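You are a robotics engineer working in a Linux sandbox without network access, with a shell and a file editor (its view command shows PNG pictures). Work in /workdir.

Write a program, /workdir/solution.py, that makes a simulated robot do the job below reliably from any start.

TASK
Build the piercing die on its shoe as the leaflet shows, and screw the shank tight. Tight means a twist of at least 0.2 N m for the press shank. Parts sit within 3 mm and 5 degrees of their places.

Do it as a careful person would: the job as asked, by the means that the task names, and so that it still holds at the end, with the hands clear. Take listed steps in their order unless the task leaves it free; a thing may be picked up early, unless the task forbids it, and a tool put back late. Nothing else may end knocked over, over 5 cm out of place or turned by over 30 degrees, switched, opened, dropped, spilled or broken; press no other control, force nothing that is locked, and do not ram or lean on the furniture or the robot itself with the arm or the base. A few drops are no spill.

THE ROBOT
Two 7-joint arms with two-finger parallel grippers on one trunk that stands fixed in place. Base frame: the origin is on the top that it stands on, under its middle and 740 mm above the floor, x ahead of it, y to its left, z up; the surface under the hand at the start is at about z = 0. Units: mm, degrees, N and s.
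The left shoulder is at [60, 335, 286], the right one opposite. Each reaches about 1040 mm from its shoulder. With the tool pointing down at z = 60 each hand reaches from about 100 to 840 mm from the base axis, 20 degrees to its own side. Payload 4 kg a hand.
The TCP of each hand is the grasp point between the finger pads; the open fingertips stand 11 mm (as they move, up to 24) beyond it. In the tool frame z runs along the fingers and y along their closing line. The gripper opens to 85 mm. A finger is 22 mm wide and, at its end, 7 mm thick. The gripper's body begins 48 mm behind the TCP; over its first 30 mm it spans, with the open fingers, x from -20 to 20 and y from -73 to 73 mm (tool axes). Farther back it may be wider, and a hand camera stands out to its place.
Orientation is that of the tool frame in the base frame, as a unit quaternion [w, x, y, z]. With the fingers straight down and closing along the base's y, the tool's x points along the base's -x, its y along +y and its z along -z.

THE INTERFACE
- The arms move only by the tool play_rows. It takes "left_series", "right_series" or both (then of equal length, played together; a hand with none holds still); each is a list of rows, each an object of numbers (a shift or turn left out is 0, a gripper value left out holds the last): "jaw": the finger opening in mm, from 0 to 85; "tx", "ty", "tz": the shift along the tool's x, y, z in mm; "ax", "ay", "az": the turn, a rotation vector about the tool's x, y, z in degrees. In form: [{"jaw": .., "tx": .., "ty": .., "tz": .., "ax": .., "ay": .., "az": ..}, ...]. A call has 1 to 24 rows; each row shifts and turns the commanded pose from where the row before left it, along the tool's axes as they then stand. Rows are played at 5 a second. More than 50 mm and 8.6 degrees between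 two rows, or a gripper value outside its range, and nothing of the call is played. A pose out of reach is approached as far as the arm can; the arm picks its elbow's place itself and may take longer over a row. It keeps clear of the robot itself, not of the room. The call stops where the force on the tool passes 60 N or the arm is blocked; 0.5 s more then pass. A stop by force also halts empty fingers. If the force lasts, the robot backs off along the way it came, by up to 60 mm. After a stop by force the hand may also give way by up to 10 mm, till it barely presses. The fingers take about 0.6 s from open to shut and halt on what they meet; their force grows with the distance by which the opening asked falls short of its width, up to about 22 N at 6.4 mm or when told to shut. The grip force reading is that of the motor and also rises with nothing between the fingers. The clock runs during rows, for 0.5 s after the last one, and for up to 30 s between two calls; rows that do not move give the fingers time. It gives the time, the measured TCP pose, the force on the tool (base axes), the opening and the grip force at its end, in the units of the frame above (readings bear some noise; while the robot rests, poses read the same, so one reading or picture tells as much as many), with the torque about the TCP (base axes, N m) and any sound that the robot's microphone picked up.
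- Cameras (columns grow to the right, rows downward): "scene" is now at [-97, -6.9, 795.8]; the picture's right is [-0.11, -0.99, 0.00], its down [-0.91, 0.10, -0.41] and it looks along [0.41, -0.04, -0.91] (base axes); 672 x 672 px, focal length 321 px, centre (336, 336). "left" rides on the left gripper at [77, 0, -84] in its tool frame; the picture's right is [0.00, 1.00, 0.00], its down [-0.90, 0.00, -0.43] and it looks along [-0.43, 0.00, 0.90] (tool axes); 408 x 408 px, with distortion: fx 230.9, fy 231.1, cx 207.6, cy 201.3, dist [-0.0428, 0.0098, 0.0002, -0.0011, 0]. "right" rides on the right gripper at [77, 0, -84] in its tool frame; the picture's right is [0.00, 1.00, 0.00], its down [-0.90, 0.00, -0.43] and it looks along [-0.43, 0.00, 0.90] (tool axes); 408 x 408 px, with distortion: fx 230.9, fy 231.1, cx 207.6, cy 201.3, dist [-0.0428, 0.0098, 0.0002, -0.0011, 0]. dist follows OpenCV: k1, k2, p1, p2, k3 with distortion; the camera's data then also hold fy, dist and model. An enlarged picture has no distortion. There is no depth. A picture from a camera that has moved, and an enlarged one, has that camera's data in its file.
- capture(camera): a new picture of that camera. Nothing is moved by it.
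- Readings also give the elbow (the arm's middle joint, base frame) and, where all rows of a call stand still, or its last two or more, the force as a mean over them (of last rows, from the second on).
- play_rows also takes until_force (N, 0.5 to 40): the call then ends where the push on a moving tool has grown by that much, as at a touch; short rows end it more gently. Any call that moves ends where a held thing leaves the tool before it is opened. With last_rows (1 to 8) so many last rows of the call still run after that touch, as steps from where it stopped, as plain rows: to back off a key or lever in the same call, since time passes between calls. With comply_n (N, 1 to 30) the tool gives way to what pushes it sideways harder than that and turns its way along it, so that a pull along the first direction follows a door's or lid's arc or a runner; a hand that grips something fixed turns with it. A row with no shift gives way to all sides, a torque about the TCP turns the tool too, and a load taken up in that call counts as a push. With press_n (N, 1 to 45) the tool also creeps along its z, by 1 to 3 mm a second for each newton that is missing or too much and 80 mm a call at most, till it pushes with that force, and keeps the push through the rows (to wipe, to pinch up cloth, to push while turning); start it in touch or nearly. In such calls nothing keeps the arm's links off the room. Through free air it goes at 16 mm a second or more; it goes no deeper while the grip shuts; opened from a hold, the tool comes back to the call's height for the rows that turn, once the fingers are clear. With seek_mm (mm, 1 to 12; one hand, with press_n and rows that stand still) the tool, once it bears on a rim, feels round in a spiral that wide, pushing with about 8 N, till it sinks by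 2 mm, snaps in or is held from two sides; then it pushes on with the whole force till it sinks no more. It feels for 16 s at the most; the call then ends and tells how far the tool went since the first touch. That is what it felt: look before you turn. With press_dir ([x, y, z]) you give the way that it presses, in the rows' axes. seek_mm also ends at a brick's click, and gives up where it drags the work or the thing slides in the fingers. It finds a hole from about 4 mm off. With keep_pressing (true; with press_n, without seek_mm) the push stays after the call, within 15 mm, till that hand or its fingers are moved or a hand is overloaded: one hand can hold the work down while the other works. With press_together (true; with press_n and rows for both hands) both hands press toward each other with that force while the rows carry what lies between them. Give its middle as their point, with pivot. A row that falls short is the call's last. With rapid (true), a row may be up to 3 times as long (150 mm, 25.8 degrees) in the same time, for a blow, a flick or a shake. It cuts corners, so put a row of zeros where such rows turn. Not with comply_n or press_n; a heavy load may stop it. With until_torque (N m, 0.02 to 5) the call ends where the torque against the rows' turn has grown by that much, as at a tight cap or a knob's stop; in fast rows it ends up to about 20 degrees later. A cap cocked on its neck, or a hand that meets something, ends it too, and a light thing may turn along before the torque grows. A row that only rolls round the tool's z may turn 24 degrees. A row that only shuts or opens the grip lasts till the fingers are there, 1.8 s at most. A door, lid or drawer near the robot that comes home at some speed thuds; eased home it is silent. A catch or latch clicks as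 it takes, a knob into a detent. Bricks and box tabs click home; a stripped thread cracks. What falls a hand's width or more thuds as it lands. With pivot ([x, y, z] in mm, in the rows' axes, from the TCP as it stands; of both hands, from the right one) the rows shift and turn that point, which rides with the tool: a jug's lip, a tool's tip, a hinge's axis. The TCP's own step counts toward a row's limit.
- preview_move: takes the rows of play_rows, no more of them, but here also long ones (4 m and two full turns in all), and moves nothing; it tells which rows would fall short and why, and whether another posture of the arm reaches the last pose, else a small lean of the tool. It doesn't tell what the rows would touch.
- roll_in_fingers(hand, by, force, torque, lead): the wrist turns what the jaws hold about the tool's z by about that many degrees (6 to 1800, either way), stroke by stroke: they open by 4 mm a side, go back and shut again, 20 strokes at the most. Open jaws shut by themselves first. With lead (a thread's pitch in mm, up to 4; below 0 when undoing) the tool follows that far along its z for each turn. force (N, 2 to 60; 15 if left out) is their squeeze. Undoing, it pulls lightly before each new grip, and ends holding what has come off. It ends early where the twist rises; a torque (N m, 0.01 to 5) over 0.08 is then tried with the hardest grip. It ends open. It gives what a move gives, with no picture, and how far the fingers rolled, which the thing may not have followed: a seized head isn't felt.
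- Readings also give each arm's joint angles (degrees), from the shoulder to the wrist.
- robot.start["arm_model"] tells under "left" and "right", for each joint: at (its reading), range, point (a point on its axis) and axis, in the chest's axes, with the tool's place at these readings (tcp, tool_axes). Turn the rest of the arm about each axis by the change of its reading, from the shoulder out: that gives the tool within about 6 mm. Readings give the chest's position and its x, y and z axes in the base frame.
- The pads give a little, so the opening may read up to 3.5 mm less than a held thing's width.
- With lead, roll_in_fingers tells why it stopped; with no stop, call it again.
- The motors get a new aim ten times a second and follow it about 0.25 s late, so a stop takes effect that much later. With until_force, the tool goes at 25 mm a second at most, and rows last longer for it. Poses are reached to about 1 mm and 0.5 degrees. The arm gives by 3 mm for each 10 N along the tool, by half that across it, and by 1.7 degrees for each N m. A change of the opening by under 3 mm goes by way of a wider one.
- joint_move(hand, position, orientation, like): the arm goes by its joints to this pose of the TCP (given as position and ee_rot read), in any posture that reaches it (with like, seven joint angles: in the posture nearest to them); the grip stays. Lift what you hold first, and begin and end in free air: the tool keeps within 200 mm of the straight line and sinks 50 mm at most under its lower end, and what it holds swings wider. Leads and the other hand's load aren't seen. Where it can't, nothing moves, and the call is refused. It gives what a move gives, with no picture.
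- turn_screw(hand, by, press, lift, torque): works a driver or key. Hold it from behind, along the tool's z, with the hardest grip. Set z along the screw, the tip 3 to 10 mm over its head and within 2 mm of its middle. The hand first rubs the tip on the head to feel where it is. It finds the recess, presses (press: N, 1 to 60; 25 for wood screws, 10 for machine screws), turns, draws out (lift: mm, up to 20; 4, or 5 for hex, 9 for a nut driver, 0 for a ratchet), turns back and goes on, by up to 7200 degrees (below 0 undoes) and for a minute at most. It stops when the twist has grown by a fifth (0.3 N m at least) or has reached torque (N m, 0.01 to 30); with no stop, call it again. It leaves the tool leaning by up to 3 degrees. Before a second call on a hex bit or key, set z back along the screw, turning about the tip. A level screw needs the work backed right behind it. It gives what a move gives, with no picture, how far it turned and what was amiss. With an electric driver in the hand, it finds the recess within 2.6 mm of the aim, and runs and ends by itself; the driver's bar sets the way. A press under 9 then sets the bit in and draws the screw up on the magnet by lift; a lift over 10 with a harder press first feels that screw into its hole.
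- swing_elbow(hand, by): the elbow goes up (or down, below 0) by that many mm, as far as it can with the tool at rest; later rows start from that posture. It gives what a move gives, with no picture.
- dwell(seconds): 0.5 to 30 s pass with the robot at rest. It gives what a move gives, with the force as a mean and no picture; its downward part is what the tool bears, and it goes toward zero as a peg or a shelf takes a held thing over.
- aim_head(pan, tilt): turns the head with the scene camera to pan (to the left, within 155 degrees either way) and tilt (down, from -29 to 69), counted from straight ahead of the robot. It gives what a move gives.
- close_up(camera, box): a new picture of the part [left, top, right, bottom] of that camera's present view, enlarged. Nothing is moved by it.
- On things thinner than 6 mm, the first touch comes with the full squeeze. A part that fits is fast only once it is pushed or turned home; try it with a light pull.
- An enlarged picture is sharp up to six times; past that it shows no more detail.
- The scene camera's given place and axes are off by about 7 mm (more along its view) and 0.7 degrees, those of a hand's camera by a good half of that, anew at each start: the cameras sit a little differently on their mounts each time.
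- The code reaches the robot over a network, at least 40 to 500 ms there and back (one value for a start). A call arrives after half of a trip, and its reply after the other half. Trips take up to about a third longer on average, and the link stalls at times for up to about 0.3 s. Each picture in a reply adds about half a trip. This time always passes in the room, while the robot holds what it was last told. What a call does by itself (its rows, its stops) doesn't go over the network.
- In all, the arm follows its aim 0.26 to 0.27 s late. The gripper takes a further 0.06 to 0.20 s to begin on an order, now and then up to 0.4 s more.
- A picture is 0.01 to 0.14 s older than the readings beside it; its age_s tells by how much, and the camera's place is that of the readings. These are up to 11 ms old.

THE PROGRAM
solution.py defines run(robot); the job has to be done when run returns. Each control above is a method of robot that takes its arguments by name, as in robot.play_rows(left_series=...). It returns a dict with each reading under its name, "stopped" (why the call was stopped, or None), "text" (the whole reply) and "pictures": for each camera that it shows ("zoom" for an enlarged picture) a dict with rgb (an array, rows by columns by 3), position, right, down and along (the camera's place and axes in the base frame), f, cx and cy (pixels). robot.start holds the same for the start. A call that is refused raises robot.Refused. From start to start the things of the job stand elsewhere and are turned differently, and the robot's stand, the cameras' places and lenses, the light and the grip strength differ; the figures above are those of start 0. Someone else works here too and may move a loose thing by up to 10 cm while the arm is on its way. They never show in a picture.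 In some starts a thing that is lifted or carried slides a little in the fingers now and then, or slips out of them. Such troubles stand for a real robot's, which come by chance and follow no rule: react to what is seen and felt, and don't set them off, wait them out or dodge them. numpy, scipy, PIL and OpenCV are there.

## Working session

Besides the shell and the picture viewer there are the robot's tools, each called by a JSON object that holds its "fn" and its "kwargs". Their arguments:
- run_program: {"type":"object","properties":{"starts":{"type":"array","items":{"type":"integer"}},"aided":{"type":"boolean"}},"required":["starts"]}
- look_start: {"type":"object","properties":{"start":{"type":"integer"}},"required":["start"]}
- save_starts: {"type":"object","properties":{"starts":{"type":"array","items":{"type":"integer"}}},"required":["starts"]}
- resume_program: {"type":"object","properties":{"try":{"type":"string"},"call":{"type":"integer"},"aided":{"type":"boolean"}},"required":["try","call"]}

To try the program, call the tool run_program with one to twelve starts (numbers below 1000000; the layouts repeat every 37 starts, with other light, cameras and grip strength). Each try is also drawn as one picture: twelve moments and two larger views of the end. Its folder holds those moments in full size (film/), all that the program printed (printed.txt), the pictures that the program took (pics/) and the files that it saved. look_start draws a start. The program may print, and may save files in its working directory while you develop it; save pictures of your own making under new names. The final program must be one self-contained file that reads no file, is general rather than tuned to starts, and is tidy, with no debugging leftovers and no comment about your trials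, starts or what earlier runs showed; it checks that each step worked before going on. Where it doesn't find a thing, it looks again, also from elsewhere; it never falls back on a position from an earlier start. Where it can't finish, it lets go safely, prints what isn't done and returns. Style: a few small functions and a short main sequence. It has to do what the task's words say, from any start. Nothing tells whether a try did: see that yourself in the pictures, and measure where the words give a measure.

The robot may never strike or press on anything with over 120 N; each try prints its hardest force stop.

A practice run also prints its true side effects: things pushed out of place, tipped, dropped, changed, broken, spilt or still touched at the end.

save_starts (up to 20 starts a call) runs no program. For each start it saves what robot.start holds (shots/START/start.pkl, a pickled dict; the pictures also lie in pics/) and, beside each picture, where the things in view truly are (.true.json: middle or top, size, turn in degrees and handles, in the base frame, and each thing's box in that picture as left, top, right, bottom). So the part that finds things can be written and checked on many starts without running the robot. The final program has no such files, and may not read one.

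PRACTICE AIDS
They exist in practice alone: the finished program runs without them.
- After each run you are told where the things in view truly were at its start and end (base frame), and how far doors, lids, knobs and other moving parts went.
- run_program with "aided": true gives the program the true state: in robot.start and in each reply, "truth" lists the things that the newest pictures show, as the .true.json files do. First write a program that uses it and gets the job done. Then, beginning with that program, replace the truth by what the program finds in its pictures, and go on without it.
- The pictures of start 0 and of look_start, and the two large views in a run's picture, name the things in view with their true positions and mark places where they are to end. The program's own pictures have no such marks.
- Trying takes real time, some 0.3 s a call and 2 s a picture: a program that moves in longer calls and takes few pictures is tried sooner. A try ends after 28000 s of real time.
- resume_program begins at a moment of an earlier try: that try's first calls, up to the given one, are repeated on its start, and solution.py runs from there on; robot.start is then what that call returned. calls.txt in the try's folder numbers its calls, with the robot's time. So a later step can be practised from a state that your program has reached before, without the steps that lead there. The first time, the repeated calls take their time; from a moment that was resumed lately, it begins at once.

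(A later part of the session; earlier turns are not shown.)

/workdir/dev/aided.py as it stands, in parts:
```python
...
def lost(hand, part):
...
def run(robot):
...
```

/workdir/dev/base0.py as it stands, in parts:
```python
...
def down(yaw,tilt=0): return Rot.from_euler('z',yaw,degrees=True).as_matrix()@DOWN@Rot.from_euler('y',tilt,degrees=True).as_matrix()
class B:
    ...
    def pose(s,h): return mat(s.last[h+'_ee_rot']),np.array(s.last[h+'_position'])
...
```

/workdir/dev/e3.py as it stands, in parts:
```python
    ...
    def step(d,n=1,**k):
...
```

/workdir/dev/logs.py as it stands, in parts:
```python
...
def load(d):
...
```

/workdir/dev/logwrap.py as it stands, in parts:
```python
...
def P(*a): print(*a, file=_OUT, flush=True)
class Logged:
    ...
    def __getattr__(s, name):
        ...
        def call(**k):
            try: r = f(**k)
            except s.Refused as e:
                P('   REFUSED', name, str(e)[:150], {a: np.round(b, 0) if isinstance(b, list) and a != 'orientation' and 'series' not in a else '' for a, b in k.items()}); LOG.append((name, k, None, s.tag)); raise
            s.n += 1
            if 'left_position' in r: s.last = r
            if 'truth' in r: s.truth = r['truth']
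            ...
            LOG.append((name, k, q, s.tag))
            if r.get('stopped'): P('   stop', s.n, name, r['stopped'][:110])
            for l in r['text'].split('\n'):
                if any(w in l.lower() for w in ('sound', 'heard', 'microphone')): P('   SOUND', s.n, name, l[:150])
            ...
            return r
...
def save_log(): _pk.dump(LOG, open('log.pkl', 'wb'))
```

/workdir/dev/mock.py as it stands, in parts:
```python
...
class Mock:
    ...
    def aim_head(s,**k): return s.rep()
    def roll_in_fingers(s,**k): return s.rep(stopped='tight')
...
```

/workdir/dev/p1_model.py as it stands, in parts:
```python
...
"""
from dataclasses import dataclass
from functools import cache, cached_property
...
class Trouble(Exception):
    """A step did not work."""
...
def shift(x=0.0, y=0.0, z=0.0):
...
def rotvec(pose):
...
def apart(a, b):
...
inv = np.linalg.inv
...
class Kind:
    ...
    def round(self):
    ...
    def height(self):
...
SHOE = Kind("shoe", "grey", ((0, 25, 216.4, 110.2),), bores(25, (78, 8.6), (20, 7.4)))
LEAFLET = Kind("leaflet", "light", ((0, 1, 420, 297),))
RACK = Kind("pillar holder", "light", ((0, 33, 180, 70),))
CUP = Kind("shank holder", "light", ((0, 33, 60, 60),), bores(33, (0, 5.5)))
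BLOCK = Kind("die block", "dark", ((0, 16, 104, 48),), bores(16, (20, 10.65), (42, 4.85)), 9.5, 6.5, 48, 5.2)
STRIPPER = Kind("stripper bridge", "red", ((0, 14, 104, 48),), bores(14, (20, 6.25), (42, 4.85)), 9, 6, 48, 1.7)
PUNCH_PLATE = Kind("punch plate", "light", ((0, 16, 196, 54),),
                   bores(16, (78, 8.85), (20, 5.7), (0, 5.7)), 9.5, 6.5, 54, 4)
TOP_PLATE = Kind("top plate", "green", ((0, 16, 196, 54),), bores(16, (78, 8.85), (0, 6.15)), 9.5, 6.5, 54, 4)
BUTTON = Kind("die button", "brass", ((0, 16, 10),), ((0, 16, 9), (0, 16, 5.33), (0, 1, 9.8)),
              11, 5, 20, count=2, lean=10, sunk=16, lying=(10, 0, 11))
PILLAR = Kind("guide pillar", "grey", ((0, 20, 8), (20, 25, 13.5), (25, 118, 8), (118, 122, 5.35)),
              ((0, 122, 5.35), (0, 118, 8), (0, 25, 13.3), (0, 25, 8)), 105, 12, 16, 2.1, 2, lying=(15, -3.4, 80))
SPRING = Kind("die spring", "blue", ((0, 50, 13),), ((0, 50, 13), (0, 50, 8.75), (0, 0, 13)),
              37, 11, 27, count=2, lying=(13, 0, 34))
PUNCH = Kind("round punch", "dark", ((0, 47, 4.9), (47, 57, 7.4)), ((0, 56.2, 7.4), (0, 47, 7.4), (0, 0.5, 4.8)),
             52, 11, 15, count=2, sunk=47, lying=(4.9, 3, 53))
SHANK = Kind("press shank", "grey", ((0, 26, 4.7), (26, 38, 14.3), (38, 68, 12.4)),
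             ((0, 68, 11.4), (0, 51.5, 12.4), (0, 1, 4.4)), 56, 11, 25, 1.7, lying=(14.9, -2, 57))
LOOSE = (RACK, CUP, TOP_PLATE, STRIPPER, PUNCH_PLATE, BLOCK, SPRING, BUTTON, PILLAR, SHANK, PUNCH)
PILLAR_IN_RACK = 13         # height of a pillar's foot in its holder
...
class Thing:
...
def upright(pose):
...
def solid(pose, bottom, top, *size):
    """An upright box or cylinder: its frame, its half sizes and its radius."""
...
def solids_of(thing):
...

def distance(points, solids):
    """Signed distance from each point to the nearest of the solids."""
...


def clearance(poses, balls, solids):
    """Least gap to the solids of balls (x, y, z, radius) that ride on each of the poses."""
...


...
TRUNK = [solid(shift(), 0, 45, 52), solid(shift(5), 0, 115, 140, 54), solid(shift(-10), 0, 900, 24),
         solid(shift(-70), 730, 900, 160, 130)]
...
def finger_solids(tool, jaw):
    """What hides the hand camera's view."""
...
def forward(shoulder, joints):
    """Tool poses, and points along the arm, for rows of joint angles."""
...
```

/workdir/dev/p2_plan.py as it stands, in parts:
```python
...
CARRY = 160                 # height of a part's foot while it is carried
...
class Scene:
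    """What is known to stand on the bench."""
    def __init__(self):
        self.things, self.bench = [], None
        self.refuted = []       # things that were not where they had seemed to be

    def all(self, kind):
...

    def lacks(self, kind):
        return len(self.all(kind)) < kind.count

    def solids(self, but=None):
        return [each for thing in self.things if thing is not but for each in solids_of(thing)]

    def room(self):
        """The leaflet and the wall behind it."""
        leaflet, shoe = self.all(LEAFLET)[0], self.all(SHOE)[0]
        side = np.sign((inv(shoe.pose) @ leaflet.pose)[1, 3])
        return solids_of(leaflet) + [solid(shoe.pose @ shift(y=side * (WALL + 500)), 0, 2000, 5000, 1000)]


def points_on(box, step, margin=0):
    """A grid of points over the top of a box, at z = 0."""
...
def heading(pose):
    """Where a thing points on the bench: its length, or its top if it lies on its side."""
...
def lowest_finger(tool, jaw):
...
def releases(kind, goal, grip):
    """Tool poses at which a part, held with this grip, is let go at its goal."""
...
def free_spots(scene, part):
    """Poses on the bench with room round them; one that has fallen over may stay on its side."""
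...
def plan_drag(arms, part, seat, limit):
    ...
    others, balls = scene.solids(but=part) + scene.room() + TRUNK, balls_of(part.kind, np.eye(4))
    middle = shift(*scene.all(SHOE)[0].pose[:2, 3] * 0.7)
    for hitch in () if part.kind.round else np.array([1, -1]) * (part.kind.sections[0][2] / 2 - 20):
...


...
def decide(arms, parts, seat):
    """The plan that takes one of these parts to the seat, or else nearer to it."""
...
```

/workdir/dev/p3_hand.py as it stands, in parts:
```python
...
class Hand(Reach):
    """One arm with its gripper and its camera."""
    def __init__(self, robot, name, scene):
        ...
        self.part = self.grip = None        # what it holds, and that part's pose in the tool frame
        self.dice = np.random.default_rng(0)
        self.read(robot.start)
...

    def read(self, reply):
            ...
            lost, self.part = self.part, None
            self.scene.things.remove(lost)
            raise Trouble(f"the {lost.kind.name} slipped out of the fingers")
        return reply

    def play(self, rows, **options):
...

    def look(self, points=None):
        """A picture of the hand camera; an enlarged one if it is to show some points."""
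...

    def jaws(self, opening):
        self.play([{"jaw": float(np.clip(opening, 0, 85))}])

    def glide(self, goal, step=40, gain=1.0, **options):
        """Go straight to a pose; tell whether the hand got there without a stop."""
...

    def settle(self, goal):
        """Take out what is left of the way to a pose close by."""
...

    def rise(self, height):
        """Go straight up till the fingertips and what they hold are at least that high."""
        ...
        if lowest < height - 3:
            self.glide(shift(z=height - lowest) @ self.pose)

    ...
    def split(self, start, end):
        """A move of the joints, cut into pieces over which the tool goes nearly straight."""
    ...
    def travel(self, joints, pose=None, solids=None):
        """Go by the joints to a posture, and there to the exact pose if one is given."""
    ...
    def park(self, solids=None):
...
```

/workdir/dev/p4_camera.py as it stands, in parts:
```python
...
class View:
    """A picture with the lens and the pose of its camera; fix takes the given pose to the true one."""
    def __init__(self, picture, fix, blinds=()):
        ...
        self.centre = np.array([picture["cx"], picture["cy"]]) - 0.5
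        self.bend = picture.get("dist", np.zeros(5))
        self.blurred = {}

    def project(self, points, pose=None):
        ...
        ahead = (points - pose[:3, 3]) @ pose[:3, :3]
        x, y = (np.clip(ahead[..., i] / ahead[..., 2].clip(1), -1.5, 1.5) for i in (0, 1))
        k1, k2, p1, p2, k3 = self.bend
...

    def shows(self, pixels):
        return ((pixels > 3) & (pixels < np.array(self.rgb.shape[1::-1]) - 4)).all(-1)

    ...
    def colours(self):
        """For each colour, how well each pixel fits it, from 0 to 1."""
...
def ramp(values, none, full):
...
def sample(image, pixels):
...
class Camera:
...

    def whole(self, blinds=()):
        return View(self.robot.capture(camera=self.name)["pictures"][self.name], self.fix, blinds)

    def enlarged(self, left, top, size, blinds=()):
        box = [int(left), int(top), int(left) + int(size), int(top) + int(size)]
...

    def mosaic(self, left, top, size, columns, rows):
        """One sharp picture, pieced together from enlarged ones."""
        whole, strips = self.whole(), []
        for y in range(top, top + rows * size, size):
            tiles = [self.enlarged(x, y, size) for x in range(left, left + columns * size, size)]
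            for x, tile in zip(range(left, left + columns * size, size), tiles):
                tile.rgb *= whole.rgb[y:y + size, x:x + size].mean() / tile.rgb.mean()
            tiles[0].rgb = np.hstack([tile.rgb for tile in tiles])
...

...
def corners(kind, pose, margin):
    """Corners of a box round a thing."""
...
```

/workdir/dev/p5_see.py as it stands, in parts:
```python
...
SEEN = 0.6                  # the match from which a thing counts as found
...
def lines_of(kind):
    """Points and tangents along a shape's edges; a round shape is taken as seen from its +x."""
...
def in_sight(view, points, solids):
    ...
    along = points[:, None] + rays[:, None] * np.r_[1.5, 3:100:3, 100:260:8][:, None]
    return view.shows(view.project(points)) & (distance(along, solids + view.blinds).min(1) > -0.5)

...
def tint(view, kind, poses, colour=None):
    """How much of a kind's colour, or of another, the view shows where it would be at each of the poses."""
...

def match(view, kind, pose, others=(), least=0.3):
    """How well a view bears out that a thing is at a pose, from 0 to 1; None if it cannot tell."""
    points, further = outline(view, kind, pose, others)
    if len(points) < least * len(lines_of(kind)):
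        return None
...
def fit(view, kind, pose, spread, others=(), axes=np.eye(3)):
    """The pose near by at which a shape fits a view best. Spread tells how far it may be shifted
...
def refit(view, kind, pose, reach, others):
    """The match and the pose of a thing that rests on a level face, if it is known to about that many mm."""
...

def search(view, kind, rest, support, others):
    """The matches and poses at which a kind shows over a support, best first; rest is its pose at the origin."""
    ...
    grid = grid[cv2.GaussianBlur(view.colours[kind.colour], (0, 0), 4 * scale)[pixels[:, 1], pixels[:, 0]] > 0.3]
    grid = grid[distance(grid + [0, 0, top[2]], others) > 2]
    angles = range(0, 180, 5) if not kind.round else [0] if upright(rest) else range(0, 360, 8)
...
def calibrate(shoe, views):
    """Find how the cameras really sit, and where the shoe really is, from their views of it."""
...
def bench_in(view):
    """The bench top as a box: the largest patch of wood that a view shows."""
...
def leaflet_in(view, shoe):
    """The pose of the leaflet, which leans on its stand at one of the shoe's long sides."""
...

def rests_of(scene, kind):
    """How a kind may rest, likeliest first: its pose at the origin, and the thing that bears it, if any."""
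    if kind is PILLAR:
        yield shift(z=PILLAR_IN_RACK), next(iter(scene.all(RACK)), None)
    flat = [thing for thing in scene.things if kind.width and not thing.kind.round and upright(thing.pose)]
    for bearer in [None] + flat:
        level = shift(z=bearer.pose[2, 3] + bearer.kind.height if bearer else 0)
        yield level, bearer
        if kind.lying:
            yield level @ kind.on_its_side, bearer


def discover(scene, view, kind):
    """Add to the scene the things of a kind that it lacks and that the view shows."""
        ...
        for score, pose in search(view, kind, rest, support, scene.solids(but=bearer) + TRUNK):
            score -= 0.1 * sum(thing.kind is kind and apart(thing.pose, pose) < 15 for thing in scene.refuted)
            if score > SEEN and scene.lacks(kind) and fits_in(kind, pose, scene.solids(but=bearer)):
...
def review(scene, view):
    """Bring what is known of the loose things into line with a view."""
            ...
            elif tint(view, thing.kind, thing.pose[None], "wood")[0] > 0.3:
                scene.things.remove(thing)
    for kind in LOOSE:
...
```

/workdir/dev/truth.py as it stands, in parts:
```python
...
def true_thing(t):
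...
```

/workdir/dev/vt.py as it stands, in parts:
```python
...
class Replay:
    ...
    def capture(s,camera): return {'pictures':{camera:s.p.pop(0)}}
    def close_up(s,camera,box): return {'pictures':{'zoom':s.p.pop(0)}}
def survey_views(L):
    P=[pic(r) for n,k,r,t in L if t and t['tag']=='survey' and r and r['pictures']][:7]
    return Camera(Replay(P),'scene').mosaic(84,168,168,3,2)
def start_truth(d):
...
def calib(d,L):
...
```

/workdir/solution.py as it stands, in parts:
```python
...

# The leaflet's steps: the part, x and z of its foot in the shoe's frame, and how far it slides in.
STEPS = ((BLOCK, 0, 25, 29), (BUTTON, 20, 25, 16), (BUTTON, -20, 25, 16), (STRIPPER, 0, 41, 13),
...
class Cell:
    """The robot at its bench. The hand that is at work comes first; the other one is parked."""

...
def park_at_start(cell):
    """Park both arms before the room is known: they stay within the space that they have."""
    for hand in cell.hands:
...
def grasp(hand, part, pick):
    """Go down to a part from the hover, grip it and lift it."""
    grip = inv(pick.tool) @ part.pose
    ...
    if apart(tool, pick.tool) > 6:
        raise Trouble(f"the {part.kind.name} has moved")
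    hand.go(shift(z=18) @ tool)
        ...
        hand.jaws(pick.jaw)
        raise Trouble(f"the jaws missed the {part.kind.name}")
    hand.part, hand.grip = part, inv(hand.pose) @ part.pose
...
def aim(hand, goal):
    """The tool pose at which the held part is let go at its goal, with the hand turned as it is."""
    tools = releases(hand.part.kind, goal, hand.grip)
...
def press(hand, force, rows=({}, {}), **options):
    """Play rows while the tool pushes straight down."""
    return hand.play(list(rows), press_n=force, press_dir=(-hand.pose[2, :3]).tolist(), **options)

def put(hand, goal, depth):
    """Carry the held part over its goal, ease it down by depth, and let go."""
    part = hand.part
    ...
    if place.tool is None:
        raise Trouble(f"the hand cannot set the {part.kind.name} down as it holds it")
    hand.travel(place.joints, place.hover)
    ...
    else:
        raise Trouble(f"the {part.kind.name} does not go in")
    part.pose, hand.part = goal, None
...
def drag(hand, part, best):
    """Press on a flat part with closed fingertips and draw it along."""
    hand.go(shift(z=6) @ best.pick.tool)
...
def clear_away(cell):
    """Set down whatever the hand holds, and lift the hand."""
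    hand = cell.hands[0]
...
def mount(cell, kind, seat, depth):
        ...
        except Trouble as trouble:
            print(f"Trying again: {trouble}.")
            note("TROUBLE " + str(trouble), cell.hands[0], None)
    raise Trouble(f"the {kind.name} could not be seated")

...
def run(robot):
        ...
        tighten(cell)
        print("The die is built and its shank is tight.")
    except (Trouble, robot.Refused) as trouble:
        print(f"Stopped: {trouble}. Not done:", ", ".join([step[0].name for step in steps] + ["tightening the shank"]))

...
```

```bash
cat /tmp/k0.txt /tmp/k1.txt; top -b -n1 | head -12
```

```text
012_start0 shoe ['0.71/12', '0.36/235', '0.35/262', '0.34/203'] 11s
  leaflet 12.0
  32s [] hol 0.4 hol 0.9 pla 0.8 bri 0.3 pla 0.2 blo 0.8 spr 0.1 spr 0.7 but 0.1 but 0.8 pil 0.8 pil 0.9 sha 1.3 pun 0.5 pun 0.4
  false pillar holder 0.30 U None | shank holder 0.39 U None | top plate 0.67 U top p | stripper bridge 0.73 U strip | punch plate 0.73 U punch | die block 0.72 U die b | guide pillar 0.69 U pilla | press shank 0.49 L None | round punch 0.59 L pilla 226s
012_start2 shoe ['0.83/7', '0.35/239', '0.34/264', '0.32/267'] 11s
  leaflet 12.0
  39s [] hol 1.1 hol 1.4 pla 1.3 bri 0.3 pla 1.0 blo 0.5 spr 0.4 spr 1.0 but 0.7 but 1.1 pil 1.8 pil 0.9 sha 1.3 pun 0.6 pun 0.4
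  false shank holder 0.38 U None | top plate 0.66 U top p | stripper bridge 0.72 U strip | punch plate 0.62 U punch | die block 0.83 U die b | die spring 0.39 U shoe | guide pillar 0.68 U pilla | press shank 0.41 L pilla | round punch 0.34 L die b 245s
012_start6 shoe ['0.88/4', '0.40/58', '0.38/40', '0.32/98'] 9s
  leaflet 19.0
  30s [] hol 1.1 hol 999.0 pla 0.7 bri 1.5 pla 1.3 blo 1.0 spr 0.7 spr 1.0 but 1.1 but 0.2 pil 2.2 pil 0.9 sha 0.9 pun 1.3 pun 1.5
  false pillar holder 0.31 U None | top plate 0.78 U top p | stripper bridge 0.79 U strip | punch plate 0.74 U punch | die block 0.83 U die b | die spring 0.39 L None | guide pillar 0.51 L pilla | press shank 0.61 U shoe | round punch 0.39 L pilla 217s
012_start12 shoe ['0.63/12', '0.31/66', '0.30/32', '0.25/88'] 10s
  leaflet 7.0
  93s ['guide pillar'] hol 999.0 hol 1.0 pla 1.1 bri 0.9 pla 1.9 blo 0.3 spr 2.3 spr 0.4 but 0.7 but 1.2 sha 1.8 pun 0.7 pun 0.6
  false pillar holder 0.32 U None | shank holder 0.58 U None | top plate 0.69 U top p | stripper bridge 0.79 U strip | punch plate 0.80 U punch | die block 0.82 U die b | die spring 0.49 L None | die button 0.34 U None | guide pillar 0.55 U pilla | press shank 0.52 L None | round punch 0.63 L None 205s
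top - 18:03:04 up  2:11,  0 users,  load average: 3.04, 3.22, 2.12
Tasks: 73 total, 1 running, 72 sleep, 0 d-sleep, 0 stopped, 0 zombie
%Cpu(s):  2.1 us,  2.1 sy,  0.0 ni, 89.4 id,  2.1 wa,  0.0 hi,  0.0 si,  4.3 st 
MiB Mem :   3987.3 total,   3523.2 free,    336.4 used,    348.4 buff/cache     
MiB Swap:      0.0 total,      0.0 free,      0.0 used.   3650.8 avail Mem 

  PID USER      PR  NI    VIRT    RES    SHR S  %CPU  %MEM     TIME+ COMMAND
    1 root      10 -10   67144  12744   9772 S   0.0   0.3   0:40.96 process_a+
    2 root      20   0       0      0      0 S   0.0   0.0   0:00.00 kthreadd
    3 root      20   0       0      0      0 S   0.0   0.0   0:00.00 pool_work+
    4 root       0 -20       0      0      0 I   0.0   0.0   0:00.00 kworker/R+
    5 root       0 -20       0      0      0 I   0.0   0.0   0:00.00 kworker/R+
```

```bash
cd /workdir; python3 - <<'E'
def sub(p,a,b,n=1):
    s=open(p).read(); assert s.count(a)>=1,(p,a); open(p,'w').write(s.replace(a,b) if n==0 else s.replace(a,b,n))
p='/workdir/dev/p5_see.py'
s=open(p).read()
a=s.index('def rests_of('); b=s.index('def discover(')
s=s[:a]+'''def rests_of(scene, kind):
    """How a kind may rest, likeliest first: its pose at the origin, and the thing that bears it, if any."""
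    yield (shift(z=PILLAR_IN_RACK), next(iter(scene.all(RACK)), None)) if kind is PILLAR else (shift(), None)
    if kind.width and any(thing.kind is kind for thing in scene.gone):
        rests = [kind.on_its_side, shift()] if kind.lying else [shift()]
        yield from ((rest, None) for rest in rests[:2 if kind is PILLAR else -1])
        for thing in [thing for thing in scene.things if upright(thing.pose) and not thing.kind.round]:
            yield from ((shift(z=thing.pose[2, 3] + thing.kind.height) @ rest, thing) for rest in rests)


'''+s[b:]
s=s.replace('scene.refuted','scene.gone').replace('scene.things.remove(thing)','scene.forget(thing)')
open(p,'w').write(s)
p='/workdir/dev/p2_plan.py'
sub(p,'''        self.refuted = []       # things that were not where they had seemed to be
''','''        self.gone = []          # things that turned out not to be where they were thought to be

    def forget(self, thing):
        self.things.remove(thing)
        self.gone.append(thing)
''')
p='/workdir/dev/p3_hand.py'
sub(p,'''            self.scene.things.remove(lost)
''','''            lost.pose = self.pose @ self.grip
            self.scene.forget(lost)
''')
E
cat > /tmp/t10.py <<'E'
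exec(open('/workdir/dev/vt.py').read())
import cProfile,pstats
d=sys.argv[1]
L=load(d); shoe,ts,cams,_,v=calib(d,L); whole,v=survey_views(L); T=start_truth(d); tr=[true_thing(t) for t in T]
sc=Scene(); sc.bench=bench_in(whole); lf=leaflet_in(whole,shoe.pose)
sc.things=[shoe,Thing(LEAFLET,lf)]; v.pose=v.given@cams['scene'].fix
def go():
    review(sc,v); sc.forget(sc.all(PUNCH)[0]); sc.things.append(Thing(CUP,sc.gone[0].pose)); discover(sc,v,PUNCH)
cProfile.run('go()','/tmp/prof'); pstats.Stats('/tmp/prof').sort_stats('tottime').print_stats(12)
E
OMP_NUM_THREADS=1 OPENBLAS_NUM_THREADS=1 python3 /tmp/t10.py 012_start0 | tail -20 | cut -c1-150
```

```text
         1400462 function calls (1400454 primitive calls) in 63.992 seconds

   Ordered by: internal time
   List reduced from 290 to 12 due to restriction <12>

   ncalls  tottime  percall  cumtime  percall filename:lineno(function)
     1470   21.522    0.015   27.309    0.019 <string>:147(distance)
    10918    8.438    0.001   11.988    0.001 <string>:23(project)
    10442    3.669    0.000    3.762    0.000 <string>:40(apply)
     2961    2.916    0.001    2.916    0.001 {remap}
    10806    2.079    0.000    2.079    0.000 {method 'reduce' of 'numpy.ufunc' objects}
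     1155    2.023    0.002    5.569    0.005 <string>:67(agreement)
      864    1.951    0.002    1.951    0.002 {built-in method numpy._core._multiarray_umath.c_einsum}
       29    1.633    0.056   63.940    2.205 <string>:127(search)
       34    1.628    0.048    1.628    0.048 {GaussianBlur}
     1582    1.270    0.001   10.454    0.007 <string>:67(traced)
    32754    0.941    0.000    2.777    0.000 <string>:26(<genexpr>)
```

```bash
cd /workdir; python3 - <<'E'
def sub(p,a,b,n=1):
    s=open(p).read(); assert s.count(a)>=1,(p,a); open(p,'w').write(s.replace(a,b) if n==0 else s.replace(a,b,n))
p='/workdir/dev/p1_model.py'
s=open(p).read()
a=s.index('def distance('); b=s.index('def clearance(')
s=s[:a]+'''def distance(points, solids, horizon=125.0):
    """Signed distance from each point to the nearest of the solids, up to the horizon."""
    rows = np.ascontiguousarray(points.reshape(-1, 3).T, np.float32)
    low, high = rows.min(1, initial=1e4), rows.max(1, initial=-1e4)
    nearest = np.full(rows.shape[1], horizon, np.float32)
    for frame, half, radius in solids:
        extent = np.abs(frame[:3, :3]) @ half + radius + horizon
        if (frame[:3, 3] + extent > low).all() and (frame[:3, 3] - extent < high).all():
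            axes = frame[:3, :3].T.astype(np.float32)
            x, y, z = np.abs(axes @ rows - np.float32(axes @ frame[:3, 3:])) - np.float32(half[:, None])
            nearest = np.minimum(nearest, beyond(beyond(x, y) - np.float32(radius), z))
    return nearest.reshape(points.shape[:-1])


def beyond(a, b):
    """Signed distance from a corner, for points that are a and b outside its two faces."""
    return np.sqrt(np.maximum(a, 0) ** 2 + np.maximum(b, 0) ** 2) + np.minimum(np.maximum(a, b), 0)


'''+s[b:]
open(p,'w').write(s)
p='/workdir/dev/p5_see.py'
sub(p,'distance(along, solids + view.blinds).min(1)','distance(along, solids + view.blinds, 0).min(1)')
sub(p,'distance(grid + [0, 0, top[2]], others) > 2','distance(grid + [0, 0, top[2]], others, 3) > 2')
p='/workdir/dev/p4_camera.py'
s=open(p).read()
a=s.index('        x, y = (np.clip(ahead'); b=s.index('    def shows')
s=s[:a]+'''        flat = ahead[..., :2] / np.maximum(ahead[..., 2:], 1)
        if self.bend.any():
            (k1, k2, p1, p2, k3), (x, y) = self.bend, np.moveaxis(flat.clip(-1.5, 1.5), -1, 0)
            r2 = x * x + y * y
            gain = 1 + r2 * (k1 + r2 * (k2 + r2 * k3))
            flat = np.stack((x * gain + 2 * p1 * x * y + p2 * (r2 + 2 * x * x),
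                             y * gain + 2 * p2 * x * y + p1 * (r2 + 2 * y * y)), -1)
        return flat * self.focal + self.centre

'''+s[b:]
s=s.replace('picture.get("dist", np.zeros(5))','np.array(picture.get("dist", np.zeros(5)))')
open(p,'w').write(s)
E
export OMP_NUM_THREADS=1 OPENBLAS_NUM_THREADS=1;  python3 /tmp/t10.py 012_start0 | tail -20 | cut -c1-150; python3 /tmp/k.py 11
```

```text
         864421 function calls (864413 primitive calls) in 35.937 seconds

   Ordered by: internal time
   List reduced from 291 to 12 due to restriction <12>

   ncalls  tottime  percall  cumtime  percall filename:lineno(function)
    10918    7.279    0.001    7.516    0.001 <string>:23(project)
    10442    3.791    0.000    3.897    0.000 <string>:40(apply)
     2961    2.861    0.001    2.861    0.001 {remap}
    79658    2.537    0.000    2.537    0.000 {method 'reduce' of 'numpy.ufunc' objects}
      864    2.176    0.003    2.176    0.003 {built-in method numpy._core._multiarray_umath.c_einsum}
     1155    2.110    0.002    5.646    0.005 <string>:69(agreement)
       34    1.998    0.059    1.998    0.059 {GaussianBlur}
     1470    1.542    0.001    2.679    0.002 <string>:147(distance)
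       29    1.457    0.050   35.882    1.237 <string>:127(search)
     1582    1.322    0.001    7.651    0.005 <string>:67(traced)
      157    0.917    0.006   12.763    0.081 <string>:91(fit)
     9754    0.606    0.000    0.606    0.000 <string>:161(beyond)


11 [540.  90.] 54s tpl:*drag L58/79/9 45s* tpl:*drag L35/75/2 4s*
```

```bash
cd /workdir; python3 - <<'E'
def sub(p,a,b,n=1):
    s=open(p).read(); assert s.count(a)>=1,(p,a); open(p,'w').write(s.replace(a,b) if n==0 else s.replace(a,b,n))
p='/workdir/dev/p5_see.py'
sub(p,'def match(view, kind, pose, others=(), least=0.3):','def match(view, kind, pose, others=()):')
sub(p,'if len(points) < least * len(lines_of(kind)):','if len(points) < 28:')
p='/workdir/dev/p2_plan.py'
sub(p,'''    def lacks(self, kind):''','''    def loose(self, kind):
        return [thing for thing in self.all(kind) if not thing.seated]

    def lacks(self, kind):''')
sub(p,'''    def lacks(self, kind):
        return len(self.all(kind)) < kind.count
''','''    def lacks(self, kind):
        return len(self.all(kind)) < kind.count

    @property
    def shoe(self):
        return self.all(SHOE)[0].pose
''')
sub(p,'''        leaflet, shoe = self.all(LEAFLET)[0], self.all(SHOE)[0]
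        side = np.sign((inv(shoe.pose) @ leaflet.pose)[1, 3])
        return solids_of(leaflet) + [solid(shoe.pose @ shift''','''        leaflet = self.all(LEAFLET)[0]
        side = np.sign((inv(self.shoe) @ leaflet.pose)[1, 3])
        return solids_of(leaflet) + [solid(self.shoe @ shift''')
sub(p,'scene.all(SHOE)[0].pose[:2, 3] * 0.7','scene.shoe[:2, 3] * 0.7')
p='/workdir/dev/p3_hand.py'
s=open(p).read()
a=s.index('    def look(self'); b=s.index('    def jaws(')
s=s[:a]+'''    def look(self, kind, pose, margin):
        """An enlarged picture of the hand camera that takes in a thing, with a margin round it."""
        return self.camera.close_up(self.pose @ self.mount, corners(kind, pose, margin), finger_solids(self.pose, self.opening))

'''+s[b:]
s=s.replace('''        self.dice = np''','''        self.shaky = False                  # whether the part may have turned in the fingers
        self.dice = np''')
s=s.replace('''    def settle(self''','''    def lift(self, by, step=20, **options):
        return self.glide(shift(z=by) @ self.pose, step, **options)

    def settle(self''')
s=s.replace("self.glide(shift(z=height - lowest) @ self.pose)","self.lift(height - lowest, 40)")
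open(p,'w').write(s)
p='/workdir/dev/p4_camera.py'
sub(p,'''    def whole(self, blinds=()):
        return View(self.robot.capture(camera=self.name)["pictures"][self.name], self.fix, blinds)

''','')
sub(p,'''    def mosaic(self, left, top, size, columns, rows):
        """One sharp picture, pieced together from enlarged ones."""
        whole, strips = self.whole(), []
        for y in range(top, top + rows * size, size):
            tiles = [self.enlarged(x, y, size) for x in range(left, left + columns * size, size)]
            for x, tile in zip(range(left, left + columns * size, size), tiles):
''','''    def mosaic(self):
        """The whole picture, and its middle again, pieced together from enlarged ones."""
        whole, strips = View(self.robot.capture(camera=self.name)["pictures"][self.name], self.fix), []
        size = len(whole.rgb) // 4
        lefts = [size // 2 + column * size for column in range(3)]
        for y in (size, 2 * size):
            tiles = [self.enlarged(x, y, size) for x in lefts]
            for x, tile in zip(lefts, tiles):
''')
sub('/workdir/dev/vt.py','mosaic(84,168,168,3,2)','mosaic()')
E
cat > dev/p6_job.py <<'E'


# ---------------------------------------------------------------- looking round

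class Cell:
    """The robot at its bench. The hand that is at work comes first; the other one is parked."""

    def __init__(self, robot):
        self.robot, self.scene = robot, Scene()
        self.hands = [Hand(robot, name, self.scene) for name in ("left", "right")]
        self.head = Camera(robot, "scene")

    def use(self, hand):
        if hand is not self.hands[0]:
            self.hands[0].park()
            self.hands.reverse()
        return hand


def park_at_start(cell):
    """Park both arms before the room is known: they stay within the space that they have."""
    for hand in cell.hands:
        tools, links = forward(hand.shoulder, hand.joints[None])
        points = np.vstack([links[0], tools[0, :3, 3]])
        side = max(410, (points[:, 1] * hand.side).max() + 60)
        hand.park(TRUNK + hand.other_arm[:1] + [solid(shift(), -200, 220, 5000, 5000),
                                                solid(shift(y=hand.side * (side + 530)), 0, 2000, 5000, 1000),
                                                solid(shift(points[:, 0].max() + 650), 0, 2000, 1000, 5000)])


def find_shoe(cell):
    """Map the bench, the shoe and the leaflet with the head camera; return the view that showed them."""
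    scene = cell.scene
    for pan, tilt in ((0, 56), (15, 60), (-15, 52)):
        cell.robot.aim_head(pan=pan, tilt=tilt)
        whole, sharp = cell.head.mosaic()
        scene.bench = bench_in(whole)
        for score, pose in search(sharp, SHOE, shift(), scene.bench, TRUNK):
            if score > SEEN - 0.1:
                scene.things += [Thing(SHOE, pose), Thing(LEAFLET, leaflet_in(whole, pose))]
                return sharp
    raise Trouble("the shoe is nowhere to be seen")


def views_of_shoe(hand):
    """Pictures of the bare shoe, taken with the wrist rolled three ways."""
    shoe, views = hand.scene.shoe, []
    for roll, back in ((-90, 150), (0, 190), (90, 150)):
        vantage = hand.vantage(shoe[:3, 3] + [0, 0, SHOE.height], back, roll)
        if vantage.cost < np.inf:
            hand.travel(vantage.joints, vantage.tool)
            views += [hand.look(SHOE, shoe, 25)] + [hand.look(BUTTON, shoe @ shift(x, 0, 15), 50) for x in (55, -55)]
    return views


def get_ready(cell):
    park_at_start(cell)
    views = {cell.head: [find_shoe(cell)]}
    for hand in list(cell.hands):
        views[hand.camera] = views_of_shoe(cell.use(hand))
    calibrate(cell.scene.all(SHOE)[0], views)


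def views_of_bench(cell):
    """The head's view of the bench, then the hands' views, first of where the head sees least of it."""
    cell.hands[0].park()
    whole, sharp = cell.head.mosaic()
    yield sharp
    points = points_on(cell.scene.bench, 160, 140)
    open_to_view = sample(cv2.GaussianBlur(whole.colours["wood"], (0, 0), 15), whole.project(points)[None])[0]
    for point in points[np.argsort(open_to_view)]:
        for hand in cell.hands:
            vantage = hand.vantage(point, 230)
            if vantage.cost < np.inf:
                cell.use(hand).travel(vantage.joints, vantage.tool)
                yield hand.look(CUP, shift(*point), 90)
                break


def find(cell, kind, seat):
    """Look till all the parts of a kind are known; one that slipped may have fallen into the seat."""
    scene = cell.scene
    for view in views_of_bench(cell):
        if scene.gone and in_seat(view, kind, seat, scene.solids()) > SEEN:
            scene.things.append(Thing(kind, seat, seated=True))
        review(scene, view)
        if not scene.lacks(kind):
            return


def locate(hand, part, reach):
    """Measure a part's place, which is known to about that many mm, from close by."""
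    view, others = hand.look(part.kind, part.pose, reach + 4), hand.scene.solids(but=part)
    if match(view, part.kind, part.pose, others) is not None:
        score, part.pose = refit(view, part.kind, part.pose, reach, others)
        if score < SEEN - 0.2:
            hand.scene.forget(part)
            raise Trouble(f"the {part.kind.name} is not where it was")


def measure_grip(hand):
    """Measure how the held part sits in the fingers: it may have sunk or, in a shaky grip, turned."""
    kind, pose, across = hand.part.kind, hand.pose @ hand.grip, hand.pose[:3, 1]
    sway, pitch = (4, 9) if hand.shaky else (0.6, 0.3 if kind.round else 1.5)
    view = hand.look(kind, pose, 12)
    pose = fit(view, kind, pose, (sway, 0.5, 12, 0.3, pitch, 0.5), axes=np.c_[np.cross(across, (0, 0, 1)), across, (0, 0, 1)])
    if (match(view, kind, pose) or 0) > 0.2:
        hand.grip = inv(hand.pose) @ pose


# ---------------------------------------------------------------- handling a part

def approach(cell, seat, parts):
    """Bring a hand over one of the parts, look at it and its neighbours, and return the plan for it."""
    best = decide(cell.hands, sorted(parts, key=lambda part: apart(part.pose, seat)), seat)
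    for _ in range(4):
        hand, part = cell.use(best.arm), best.part
        hand.jaws(best.pick.jaw)
        hand.travel(best.pick.joints, best.pick.hover)
        review(cell.scene, hand.look(part.kind, part.pose, 90))
        if part not in cell.scene.things:
            raise Trouble(f"the {part.kind.name} is not where it was")
        locate(hand, part, 12)
        best = decide(cell.hands, [part], seat)
        if best.arm is hand and np.abs(best.pick.joints - hand.joints).max() < 20:
            if abs(hand.opening - best.pick.jaw) > 4:
                hand.jaws(best.pick.jaw)
            hand.go(best.pick.hover)
            return best
    raise Trouble(f"no steady plan was found for the {part.kind.name}")


def grasp(hand, part, pick):
    """Go down to a part from the hover, grip it and lift it."""
    grip = inv(pick.tool) @ part.pose
    hand.go(shift(z=45) @ pick.tool)
    locate(hand, part, 8)
    tool = part.pose @ inv(grip)
    if apart(tool, pick.tool) > 6:
        raise Trouble(f"the {part.kind.name} has moved")
    hand.go(shift(z=part.kind.height - part.kind.grip + part.kind.pinch + 5) @ tool)
    hand.go(tool, step=6, until_force=6)
    hand.settle(tool)
    hand.jaws(0)
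    if abs(hand.opening - part.kind.width) > 5:
        hand.jaws(pick.jaw)
        raise Trouble(f"the jaws missed the {part.kind.name}")
    hand.part, hand.grip, hand.shaky = part, inv(hand.pose) @ part.pose, not upright(part.pose)
    hand.grip[1, 3] = 0
    hand.go(shift(z=30) @ hand.pose, step=10)
    hand.go(shift(z=pick.hover[2, 3] - hand.pose[2, 3]) @ hand.pose, step=25)
    measure_grip(hand)


def aim(hand, goal):
    """The tool pose at which the held part is let go at its goal, with the hand turned as it is."""
    tools = releases(hand.part.kind, goal, hand.grip)
    return tools[np.argmin(np.abs(tools - hand.pose)[:, :3, :3].sum((1, 2)))]


def pressing(hand, force):
    """The options of a call in which the tool pushes straight down."""
    return {"press_n": force, "press_dir": (-hand.pose[2, :3]).tolist()}


def put(hand, goal, depth):
    """Carry the held part over its goal, ease it down by depth, and let go."""
    part = hand.part
    place = hand.place(part, hand.grip, goal)
    if place.cost == np.inf:
        raise Trouble(f"the hand cannot set the {part.kind.name} down as it holds it")
    hand.travel(place.joints, place.hover)
    for _ in range(3):
        entry = goal[2, 3] + depth - (aim(hand, goal) @ hand.grip)[2, 3]
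        hand.go(shift(z=max(0, entry) + 22) @ aim(hand, goal), step=30)
        measure_grip(hand)
        tool = aim(hand, goal)
        hand.go(shift(z=max(0, entry) + 6) @ tool, step=10)
        hand.settle(shift(z=max(0, entry) + 6) @ tool)
        hand.glide(shift(z=-1) @ tool, step=5, until_force=7)
        if hand.pose[2, 3] > tool[2, 3] + 3 and depth:
            hand.play([{}, {}], seek_mm=3, **pressing(hand, 10))
        if hand.pose[2, 3] < tool[2, 3] + max(5, entry - 12):
            break
        hand.lift(entry + 10 + tool[2, 3] - hand.pose[2, 3], 8)
        hand.shaky = True
    else:
        raise Trouble(f"the {part.kind.name} does not go in")
    part.pose, hand.part = goal, None
    hand.jaws(place.jaw)
    hand.lift(50)


def push_home(hand, part):
    """Push on a part's top with the fingertips, and tell how much too high it stands."""
    top = part.pose[2, 3] + part.kind.height
    hand.jaws(part.kind.width - 8)
    hand.lift(top - 7 - lowest_finger(hand.pose, hand.opening), 4, until_force=6)
    proud = lowest_finger(hand.pose, hand.opening) - top
    hand.lift(30)
    return proud


def confirm(hand, part):
    """Make sure that the part under the hand sits in its seat: by sight or, in doubt, by touch."""
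    kind, scene = part.kind, hand.scene
    view = hand.look(kind, part.pose, 15)
    proud = 0 if in_seat(view, kind, part.pose, scene.solids(but=part)) > SEEN - 0.15 else push_home(hand, part)
    if proud < -4 or tint(view, kind, part.pose[None])[0] < 0.15:
        scene.forget(part)
        raise Trouble(f"the {kind.name} is not in its seat")
    if proud > 2.5:
        part.pose = shift(z=proud) @ part.pose
        raise Trouble(f"the {kind.name} stands too high")
    part.seated = True


def drag(hand, best):
    """Press on a flat part with closed fingertips and draw it along."""
    hand.go(shift(z=6) @ best.pick.tool)
    hand.settle(shift(z=3) @ best.pick.tool)
    if hand.glide(shift(z=-11) @ best.pick.tool, step=3, until_force=5):
        raise Trouble(f"the fingertips missed the {best.part.kind.name}")
    hand.play([{}, {}], **pressing(hand, 8))
    hand.glide(shift(*best.way) @ hand.pose, step=7, **pressing(hand, 8))
    best.part.pose = best.goal


def clear_away(hand):
    """Set down whatever the hand holds, and lift the hand."""
    hand.rise(CARRY - 10)
    for spot in free_spots(hand.scene, hand.part) if hand.part else ():
        if hand.place(hand.part, hand.grip, spot).cost < np.inf:
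            put(hand, spot, 0)
            hand.rise(CARRY - 10)
            return


# ---------------------------------------------------------------- the job

# The leaflet's steps: the part, x and z of its foot in the shoe's frame, and how far it slides in.
STEPS = ((BLOCK, 0, 25, 29), (BUTTON, 20, 25, 16), (BUTTON, -20, 25, 16), (STRIPPER, 0, 41, 13),
         (PILLAR, 78, 5, 20), (PILLAR, -78, 5, 20), (SPRING, 78, 30, 97), (SPRING, -78, 30, 97),
         (PUNCH_PLATE, 0, 80, 47), (PUNCH, 20, 49, 47), (PUNCH, -20, 49, 47), (TOP_PLATE, 0, 96, 31),
         (SHANK, 0, 96, 16))
TWIST, TIGHT = 0.35, 0.23   # N m to which the shank is rolled, and N m that it must then bear
PITCH, THREAD = 1.5, 10     # the lead of its thread, and how far it screws in


def advance(cell, kind, seat, depth):
    """Bring a part of this kind into the seat, or else nearer to it."""
    best = approach(cell, seat, cell.scene.loose(kind))
    if best.way is not None:
        drag(best.arm, best)
        return
    grasp(best.arm, best.part, best.pick)
    put(best.arm, best.goal, depth if best.goal is seat else 0)
    if best.goal is seat:
        confirm(best.arm, best.part)


def mount(cell, kind, seat, depth):
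    """Seat a part of this kind, taking up the work again after each mishap."""
    scene = cell.scene
    for _ in range(12):
        if any(part.seated and part.pose is seat for part in scene.all(kind)):
            return
        try:
            clear_away(cell.hands[0])
            if scene.lacks(kind) and (scene.gone or not scene.loose(kind)):
                find(cell, kind, seat)
            if scene.loose(kind):
                advance(cell, kind, seat, depth)
        except Trouble as trouble:
            print(f"Trying again: {trouble}.")
    raise Trouble(f"the {kind.name} could not be seated")


def twist_on(hand, tool):
    """The twist that the shank between the open jaws bears when the hand tries to turn it further."""
    hand.glide(shift(z=hand.pose[2, 3] - tool[2, 3]) @ tool)
    hand.jaws(0)
    rest = hand.torque[2]
    hand.play([{"az": 1.5}] * 12, until_torque=TWIST)
    twist = hand.torque[2] - rest
    hand.jaws(SHANK.width + 18)
    return twist


def tighten(cell):
    """Grip the shank from straight above and roll it home; check its twist and its height."""
    shank = cell.scene.all(SHANK)[0]
    cell.hands[0].rise(CARRY + 30)
    pick, hand = min(((hand.pick(shank, shank.pose, 0), hand) for hand in cell.hands), key=lambda each: each[0].cost)
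    if pick.cost == np.inf:
        raise Trouble("no hand can get over the shank")
    cell.use(hand).jaws(pick.jaw)
    hand.travel(pick.joints, shift(z=20) @ pick.hover)
    hand.go(pick.tool, step=6, until_force=6)
    hand.settle(pick.tool)
    for _ in range(8):
        if hand.read(cell.robot.roll_in_fingers(hand=hand.name, by=1800, torque=TWIST, lead=PITCH))["stopped"]:
            if twist_on(hand, pick.tool) > TIGHT:
                break
    else:
        raise Trouble("the shank does not get tight")
    hand.lift(50)
    shank.pose = shift(z=-THREAD) @ shank.pose
    if push_home(hand, shank) > 2.5:
        raise Trouble("the shank has jammed short of its place")


def run(robot):
    cell, steps = Cell(robot), list(STEPS)
    try:
        get_ready(cell)
        while steps:
            kind, x, z, depth = steps[0]
            mount(cell, kind, cell.scene.shoe @ shift(x, 0, z), depth)
            steps.pop(0)
        tighten(cell)
        print("The die is built and its shank is tight.")
    except (Trouble, robot.Refused) as trouble:
        print(f"Stopped: {trouble}. Not done:", ", ".join([step[0].name for step in steps] + ["tightening the shank"]))
    with suppress(Trouble, robot.Refused):
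        clear_away(cell.hands[0])
        cell.hands[0].rise(CARRY + 50)
E
python3 - <<'E'
def sub(p,a,b,n=1):
    s=open(p).read(); assert s.count(a)>=1,(p,a); open(p,'w').write(s.replace(a,b) if n==0 else s.replace(a,b,n))
sub('/workdir/dev/p1_model.py','from dataclasses','from contextlib import suppress\nfrom dataclasses')
sub('/workdir/dev/p5_see.py','''def search(view''','''def in_seat(view, kind, seat, others):
    """How well a view bears out that a part sits in a seat; the higher it seems to stand, the less."""
    pose = fit(view, kind, seat, (1, 1, 12, 0.3, 0.3, 0.5), others)
    return (match(view, kind, pose, others) or 0) * ramp(abs(pose[2, 3] - seat[2, 3]), 4, 2)


def search(view''')
E
cat > dev/devlog.py <<'E'


# ---- dev instrumentation (prints only; never feeds the truth back)
def _truth(): return _R.truth or []
def _near(kind, pose):
    c = (pose @ shift(z=kind.height / 2))[:3, 3]; ts = [t for t in _truth() if t['name'] == kind.name]
    if not ts: return None, None
    t = min(ts, key=lambda t: np.linalg.norm(t['centre'] - c)); return c - t['centre'], t
def _state(hand): return dict(hand=hand.name, tool=hand.pose.copy(), jaw=hand.opening, fix=hand.camera.fix.copy(), things=[(t.kind.name, t.pose.copy(), t.seated) for t in hand.scene.things])
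def _wrap(name, before=None, after=None):
    f = globals()[name]
    def g(*a, **k):
        x = before(*a, **k) if before else None
        r = f(*a, **k)
        if after: after(x, r, *a, **k)
        return r
    globals()[name] = g
def _tag(t, **k): _R.tag = dict(tag=t, **k)
def _six(p): return np.r_[p[:3, 3], rotvec(p)]
_M = [0]
_wrap('match', None, lambda x, r, *a, **k: _M.__setitem__(0, -1 if r is None else round(float(r), 2)))
_wrap('find_shoe', lambda c: _tag('survey'), lambda x, r, c: _tag('shoe'))
_wrap('get_ready', None, lambda x, r, c: P('ready shoe', c.scene.shoe[:2, 3], 'yaw %.1f' % heading(c.scene.shoe), *[_six(k.fix) for k in (c.head, c.hands[0].camera, c.hands[1].camera)], 'clock', _R.last['clock']))
_wrap('find', lambda c, k, s: (P('FIND', k.name, 'call', _R.n), _tag('find', fix=c.head.fix.copy(), bench=c.scene.bench, things=[(t.kind.name, t.pose.copy(), t.seated) for t in c.scene.things], gone=[(t.kind.name, t.pose.copy()) for t in c.scene.gone])),
      lambda x, r, c, k, s: P('  found; lacks', [k.name for k in LOOSE if c.scene.lacks(k)], 'call', _R.n, 'clock', _R.last['clock']))
def _rev(x, r, scene, view):
    for t in x:
        if t not in scene.things: P('   GONE', t.kind.name, t.pose[:3, 3], 'err', _near(t.kind, t.pose)[0], 'call', _R.n)
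    for t in scene.things:
        e, tr = _near(t.kind, t.pose)
        if t not in x and len(x) > 2: P('   NEW', t.kind.name, t.pose[:3, 3], 'up' if upright(t.pose) else 'lying %.0f' % heading(t.pose), 'err', e, tr and tr['tilt'], 'call', _R.n)
        elif e is not None and t.kind in LOOSE and np.linalg.norm(e) > 5 and not t.seated and (t, round(e[0] / 3)) not in _SAID: _SAID.add((t, round(e[0] / 3))); P('   OFF', t.kind.name, t.pose[:3, 3], e, 'call', _R.n)
_SAID = set()
_wrap('review', lambda s, v: list(s.things), _rev)
def _dec(x, b, arms, parts, seat):
    t = b.pick.tool; s = 'plan %s %s c%.0f %s lean %.0f %s' % (b.part.kind.name, b.arm.name[0], b.cost, t[:3, 3].round(), np.degrees(np.arccos(-t[2, 2].clip(-1, 1))) * np.sign(t[2, 0]), 'DRAG %s' % b.way[:2].round() if b.way is not None else '' if b.goal is seat else 'STAGE %s' % b.goal[:3, 3].round())
    _tag('hover', part=b.part.kind.name, at=b.part.pose.copy(), **_state(b.arm)); _PL[0] = s
_PL = ['']
_wrap('decide', None, _dec)
_wrap('approach', None, lambda x, r, *a: P(_PL[0], 'call', _R.n))
def _loc(x, r, hand, part, reach):
    e, t = _near(part.kind, part.pose)
    if _M[0] < .6 or e is not None and np.abs(e).max() > 1.6: P('   locate', reach, part.kind.name, 'm', _M[0], 'err', e, 'call', _R.n)
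_wrap('locate', lambda h, p, reach: _tag('low' if reach < 10 else 'hover', part=p.kind.name, at=p.pose.copy(), **_state(h)), _loc)
def _held(x, r, hand):
    now = hand.pose @ hand.grip; e, t = _near(hand.part.kind, now); d = now[:3, 3] - x[:3, 3]; tilt = np.degrees(np.arccos(now[2, 2].clip(-1, 1)))
    if _M[0] < .25 or hand.shaky or abs(d[2]) > 3.5 or e is not None and (np.abs(e[:2]).max() > 1.6 or abs(e[2]) > 3 or abs(t['tilt'] - tilt) > 1.6): P('   held', 'm', _M[0], 'moved', d, 'tilt %.1f' % tilt, 'err', e, t and t['tilt'], 'call', _R.n)
_wrap('measure_grip', lambda h: (_tag('held', part=h.part.kind.name, at=h.pose @ h.grip, **_state(h)), h.pose @ h.grip)[1], _held)
def _conf(x, r, hand, part):
    e, t = _near(part.kind, part.pose)
    if _M[0] < .5 or e is not None and (np.abs(e).max() > 1.2 or t['tilt'] > 1): P('   seated m', _M[0], 'err', e, t and t['tilt'], 'call', _R.n)
_wrap('confirm', lambda h, p: _tag('seated', part=p.kind.name, at=p.pose.copy(), **_state(h)), _conf)
_wrap('push_home', None, lambda x, r, h, p: P('   pushed', p.kind.name, '%.1f' % r))
_wrap('twist_on', None, lambda x, r, *a: P('   twist %.2f' % r))
def _drg(x, r, hand, best):
    if _truth(): hand.look(best.part.kind, best.part.pose, 30); e, t = _near(best.part.kind, best.part.pose); P('   dragged err', e, 'yaw', round(heading(best.part.pose)), t and t['yaw'], 'force', hand.force)
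_wrap('drag', None, _drg)
_print = print
def print(*a, **k):
    if 'file' in k: return _print(*a, **k)
    P('>>', *a, 'call', _R.n, 'clock', _R.last['clock'], *([t['centre'] + [t['tilt']] for t in _truth() if t['name'] in a[0]][:2] if 'slip' in a[0] else []))
    if not a[0].startswith('Trying'): _print(*a)
_run = run
def run(robot):
    global _R
    _R = Logged(robot)
    try: _run(_R)
    except Exception:
        import traceback; P(traceback.format_exc()); _print('CRASH')
    finally: save_log()
E
python3 - <<'E'
p='/workdir/dev/logwrap.py'; s=open(p).read()
s=s.replace("""if r.get('stopped'): P('   stop', s.n, name, r['stopped'][:110])""","""if r.get('stopped') and not ('until_force' in k and 'touch' in r['stopped']): P('   stop', s.n, name, r['stopped'][:110])
            if 'seek_mm' in k: P('   seek', s.n, [l[:150] for l in r['text'].split('\\n') if not l.startswith(('left', 'right', 'chest', 'head', 'clock'))])""")
open(p,'w').write(s)
E
grep -h "stop " runs/012*/out.txt | cut -c1-160 | sed 's/[0-9]\+/N/g' | sort | uniq -c
cat > dev/b.sh <<'E'
#!/bin/bash
# b.sh      -> dev build with logging;   b.sh final -> the clean program
cd /workdir/dev
if [ "$1" = final ]; then ./build.sh p1_model.py p2_plan.py p4_camera.py p3_hand.py p5_see.py p6_job.py
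else ./build.sh p1_model.py p2_plan.py p4_camera.py p3_hand.py p5_see.py p6_job.py logwrap.py devlog.py "$@"; fi
python3 -m py_compile /workdir/solution.py && wc -l /workdir/solution.py
E
chmod +x dev/b.sh; dev/b.sh
```

```text
      1    stop N joint_move stopped (right hand): the held thing left the tool; the commanded pose is now the measured one
      1    stop N play_rows stopped in row N (left hand): the arm was blocked; the commanded pose is now the measured one
      1    stop N play_rows stopped in row N (right hand): the held thing left the tool; the commanded pose is now the measured one
      1    stop N roll_in_fingers it turns too hard, or the strokes slip, at about N.N N m
      2    stop N roll_in_fingers the twist at the wrist rose to the torque asked for
1504 /workdir/solution.py
```

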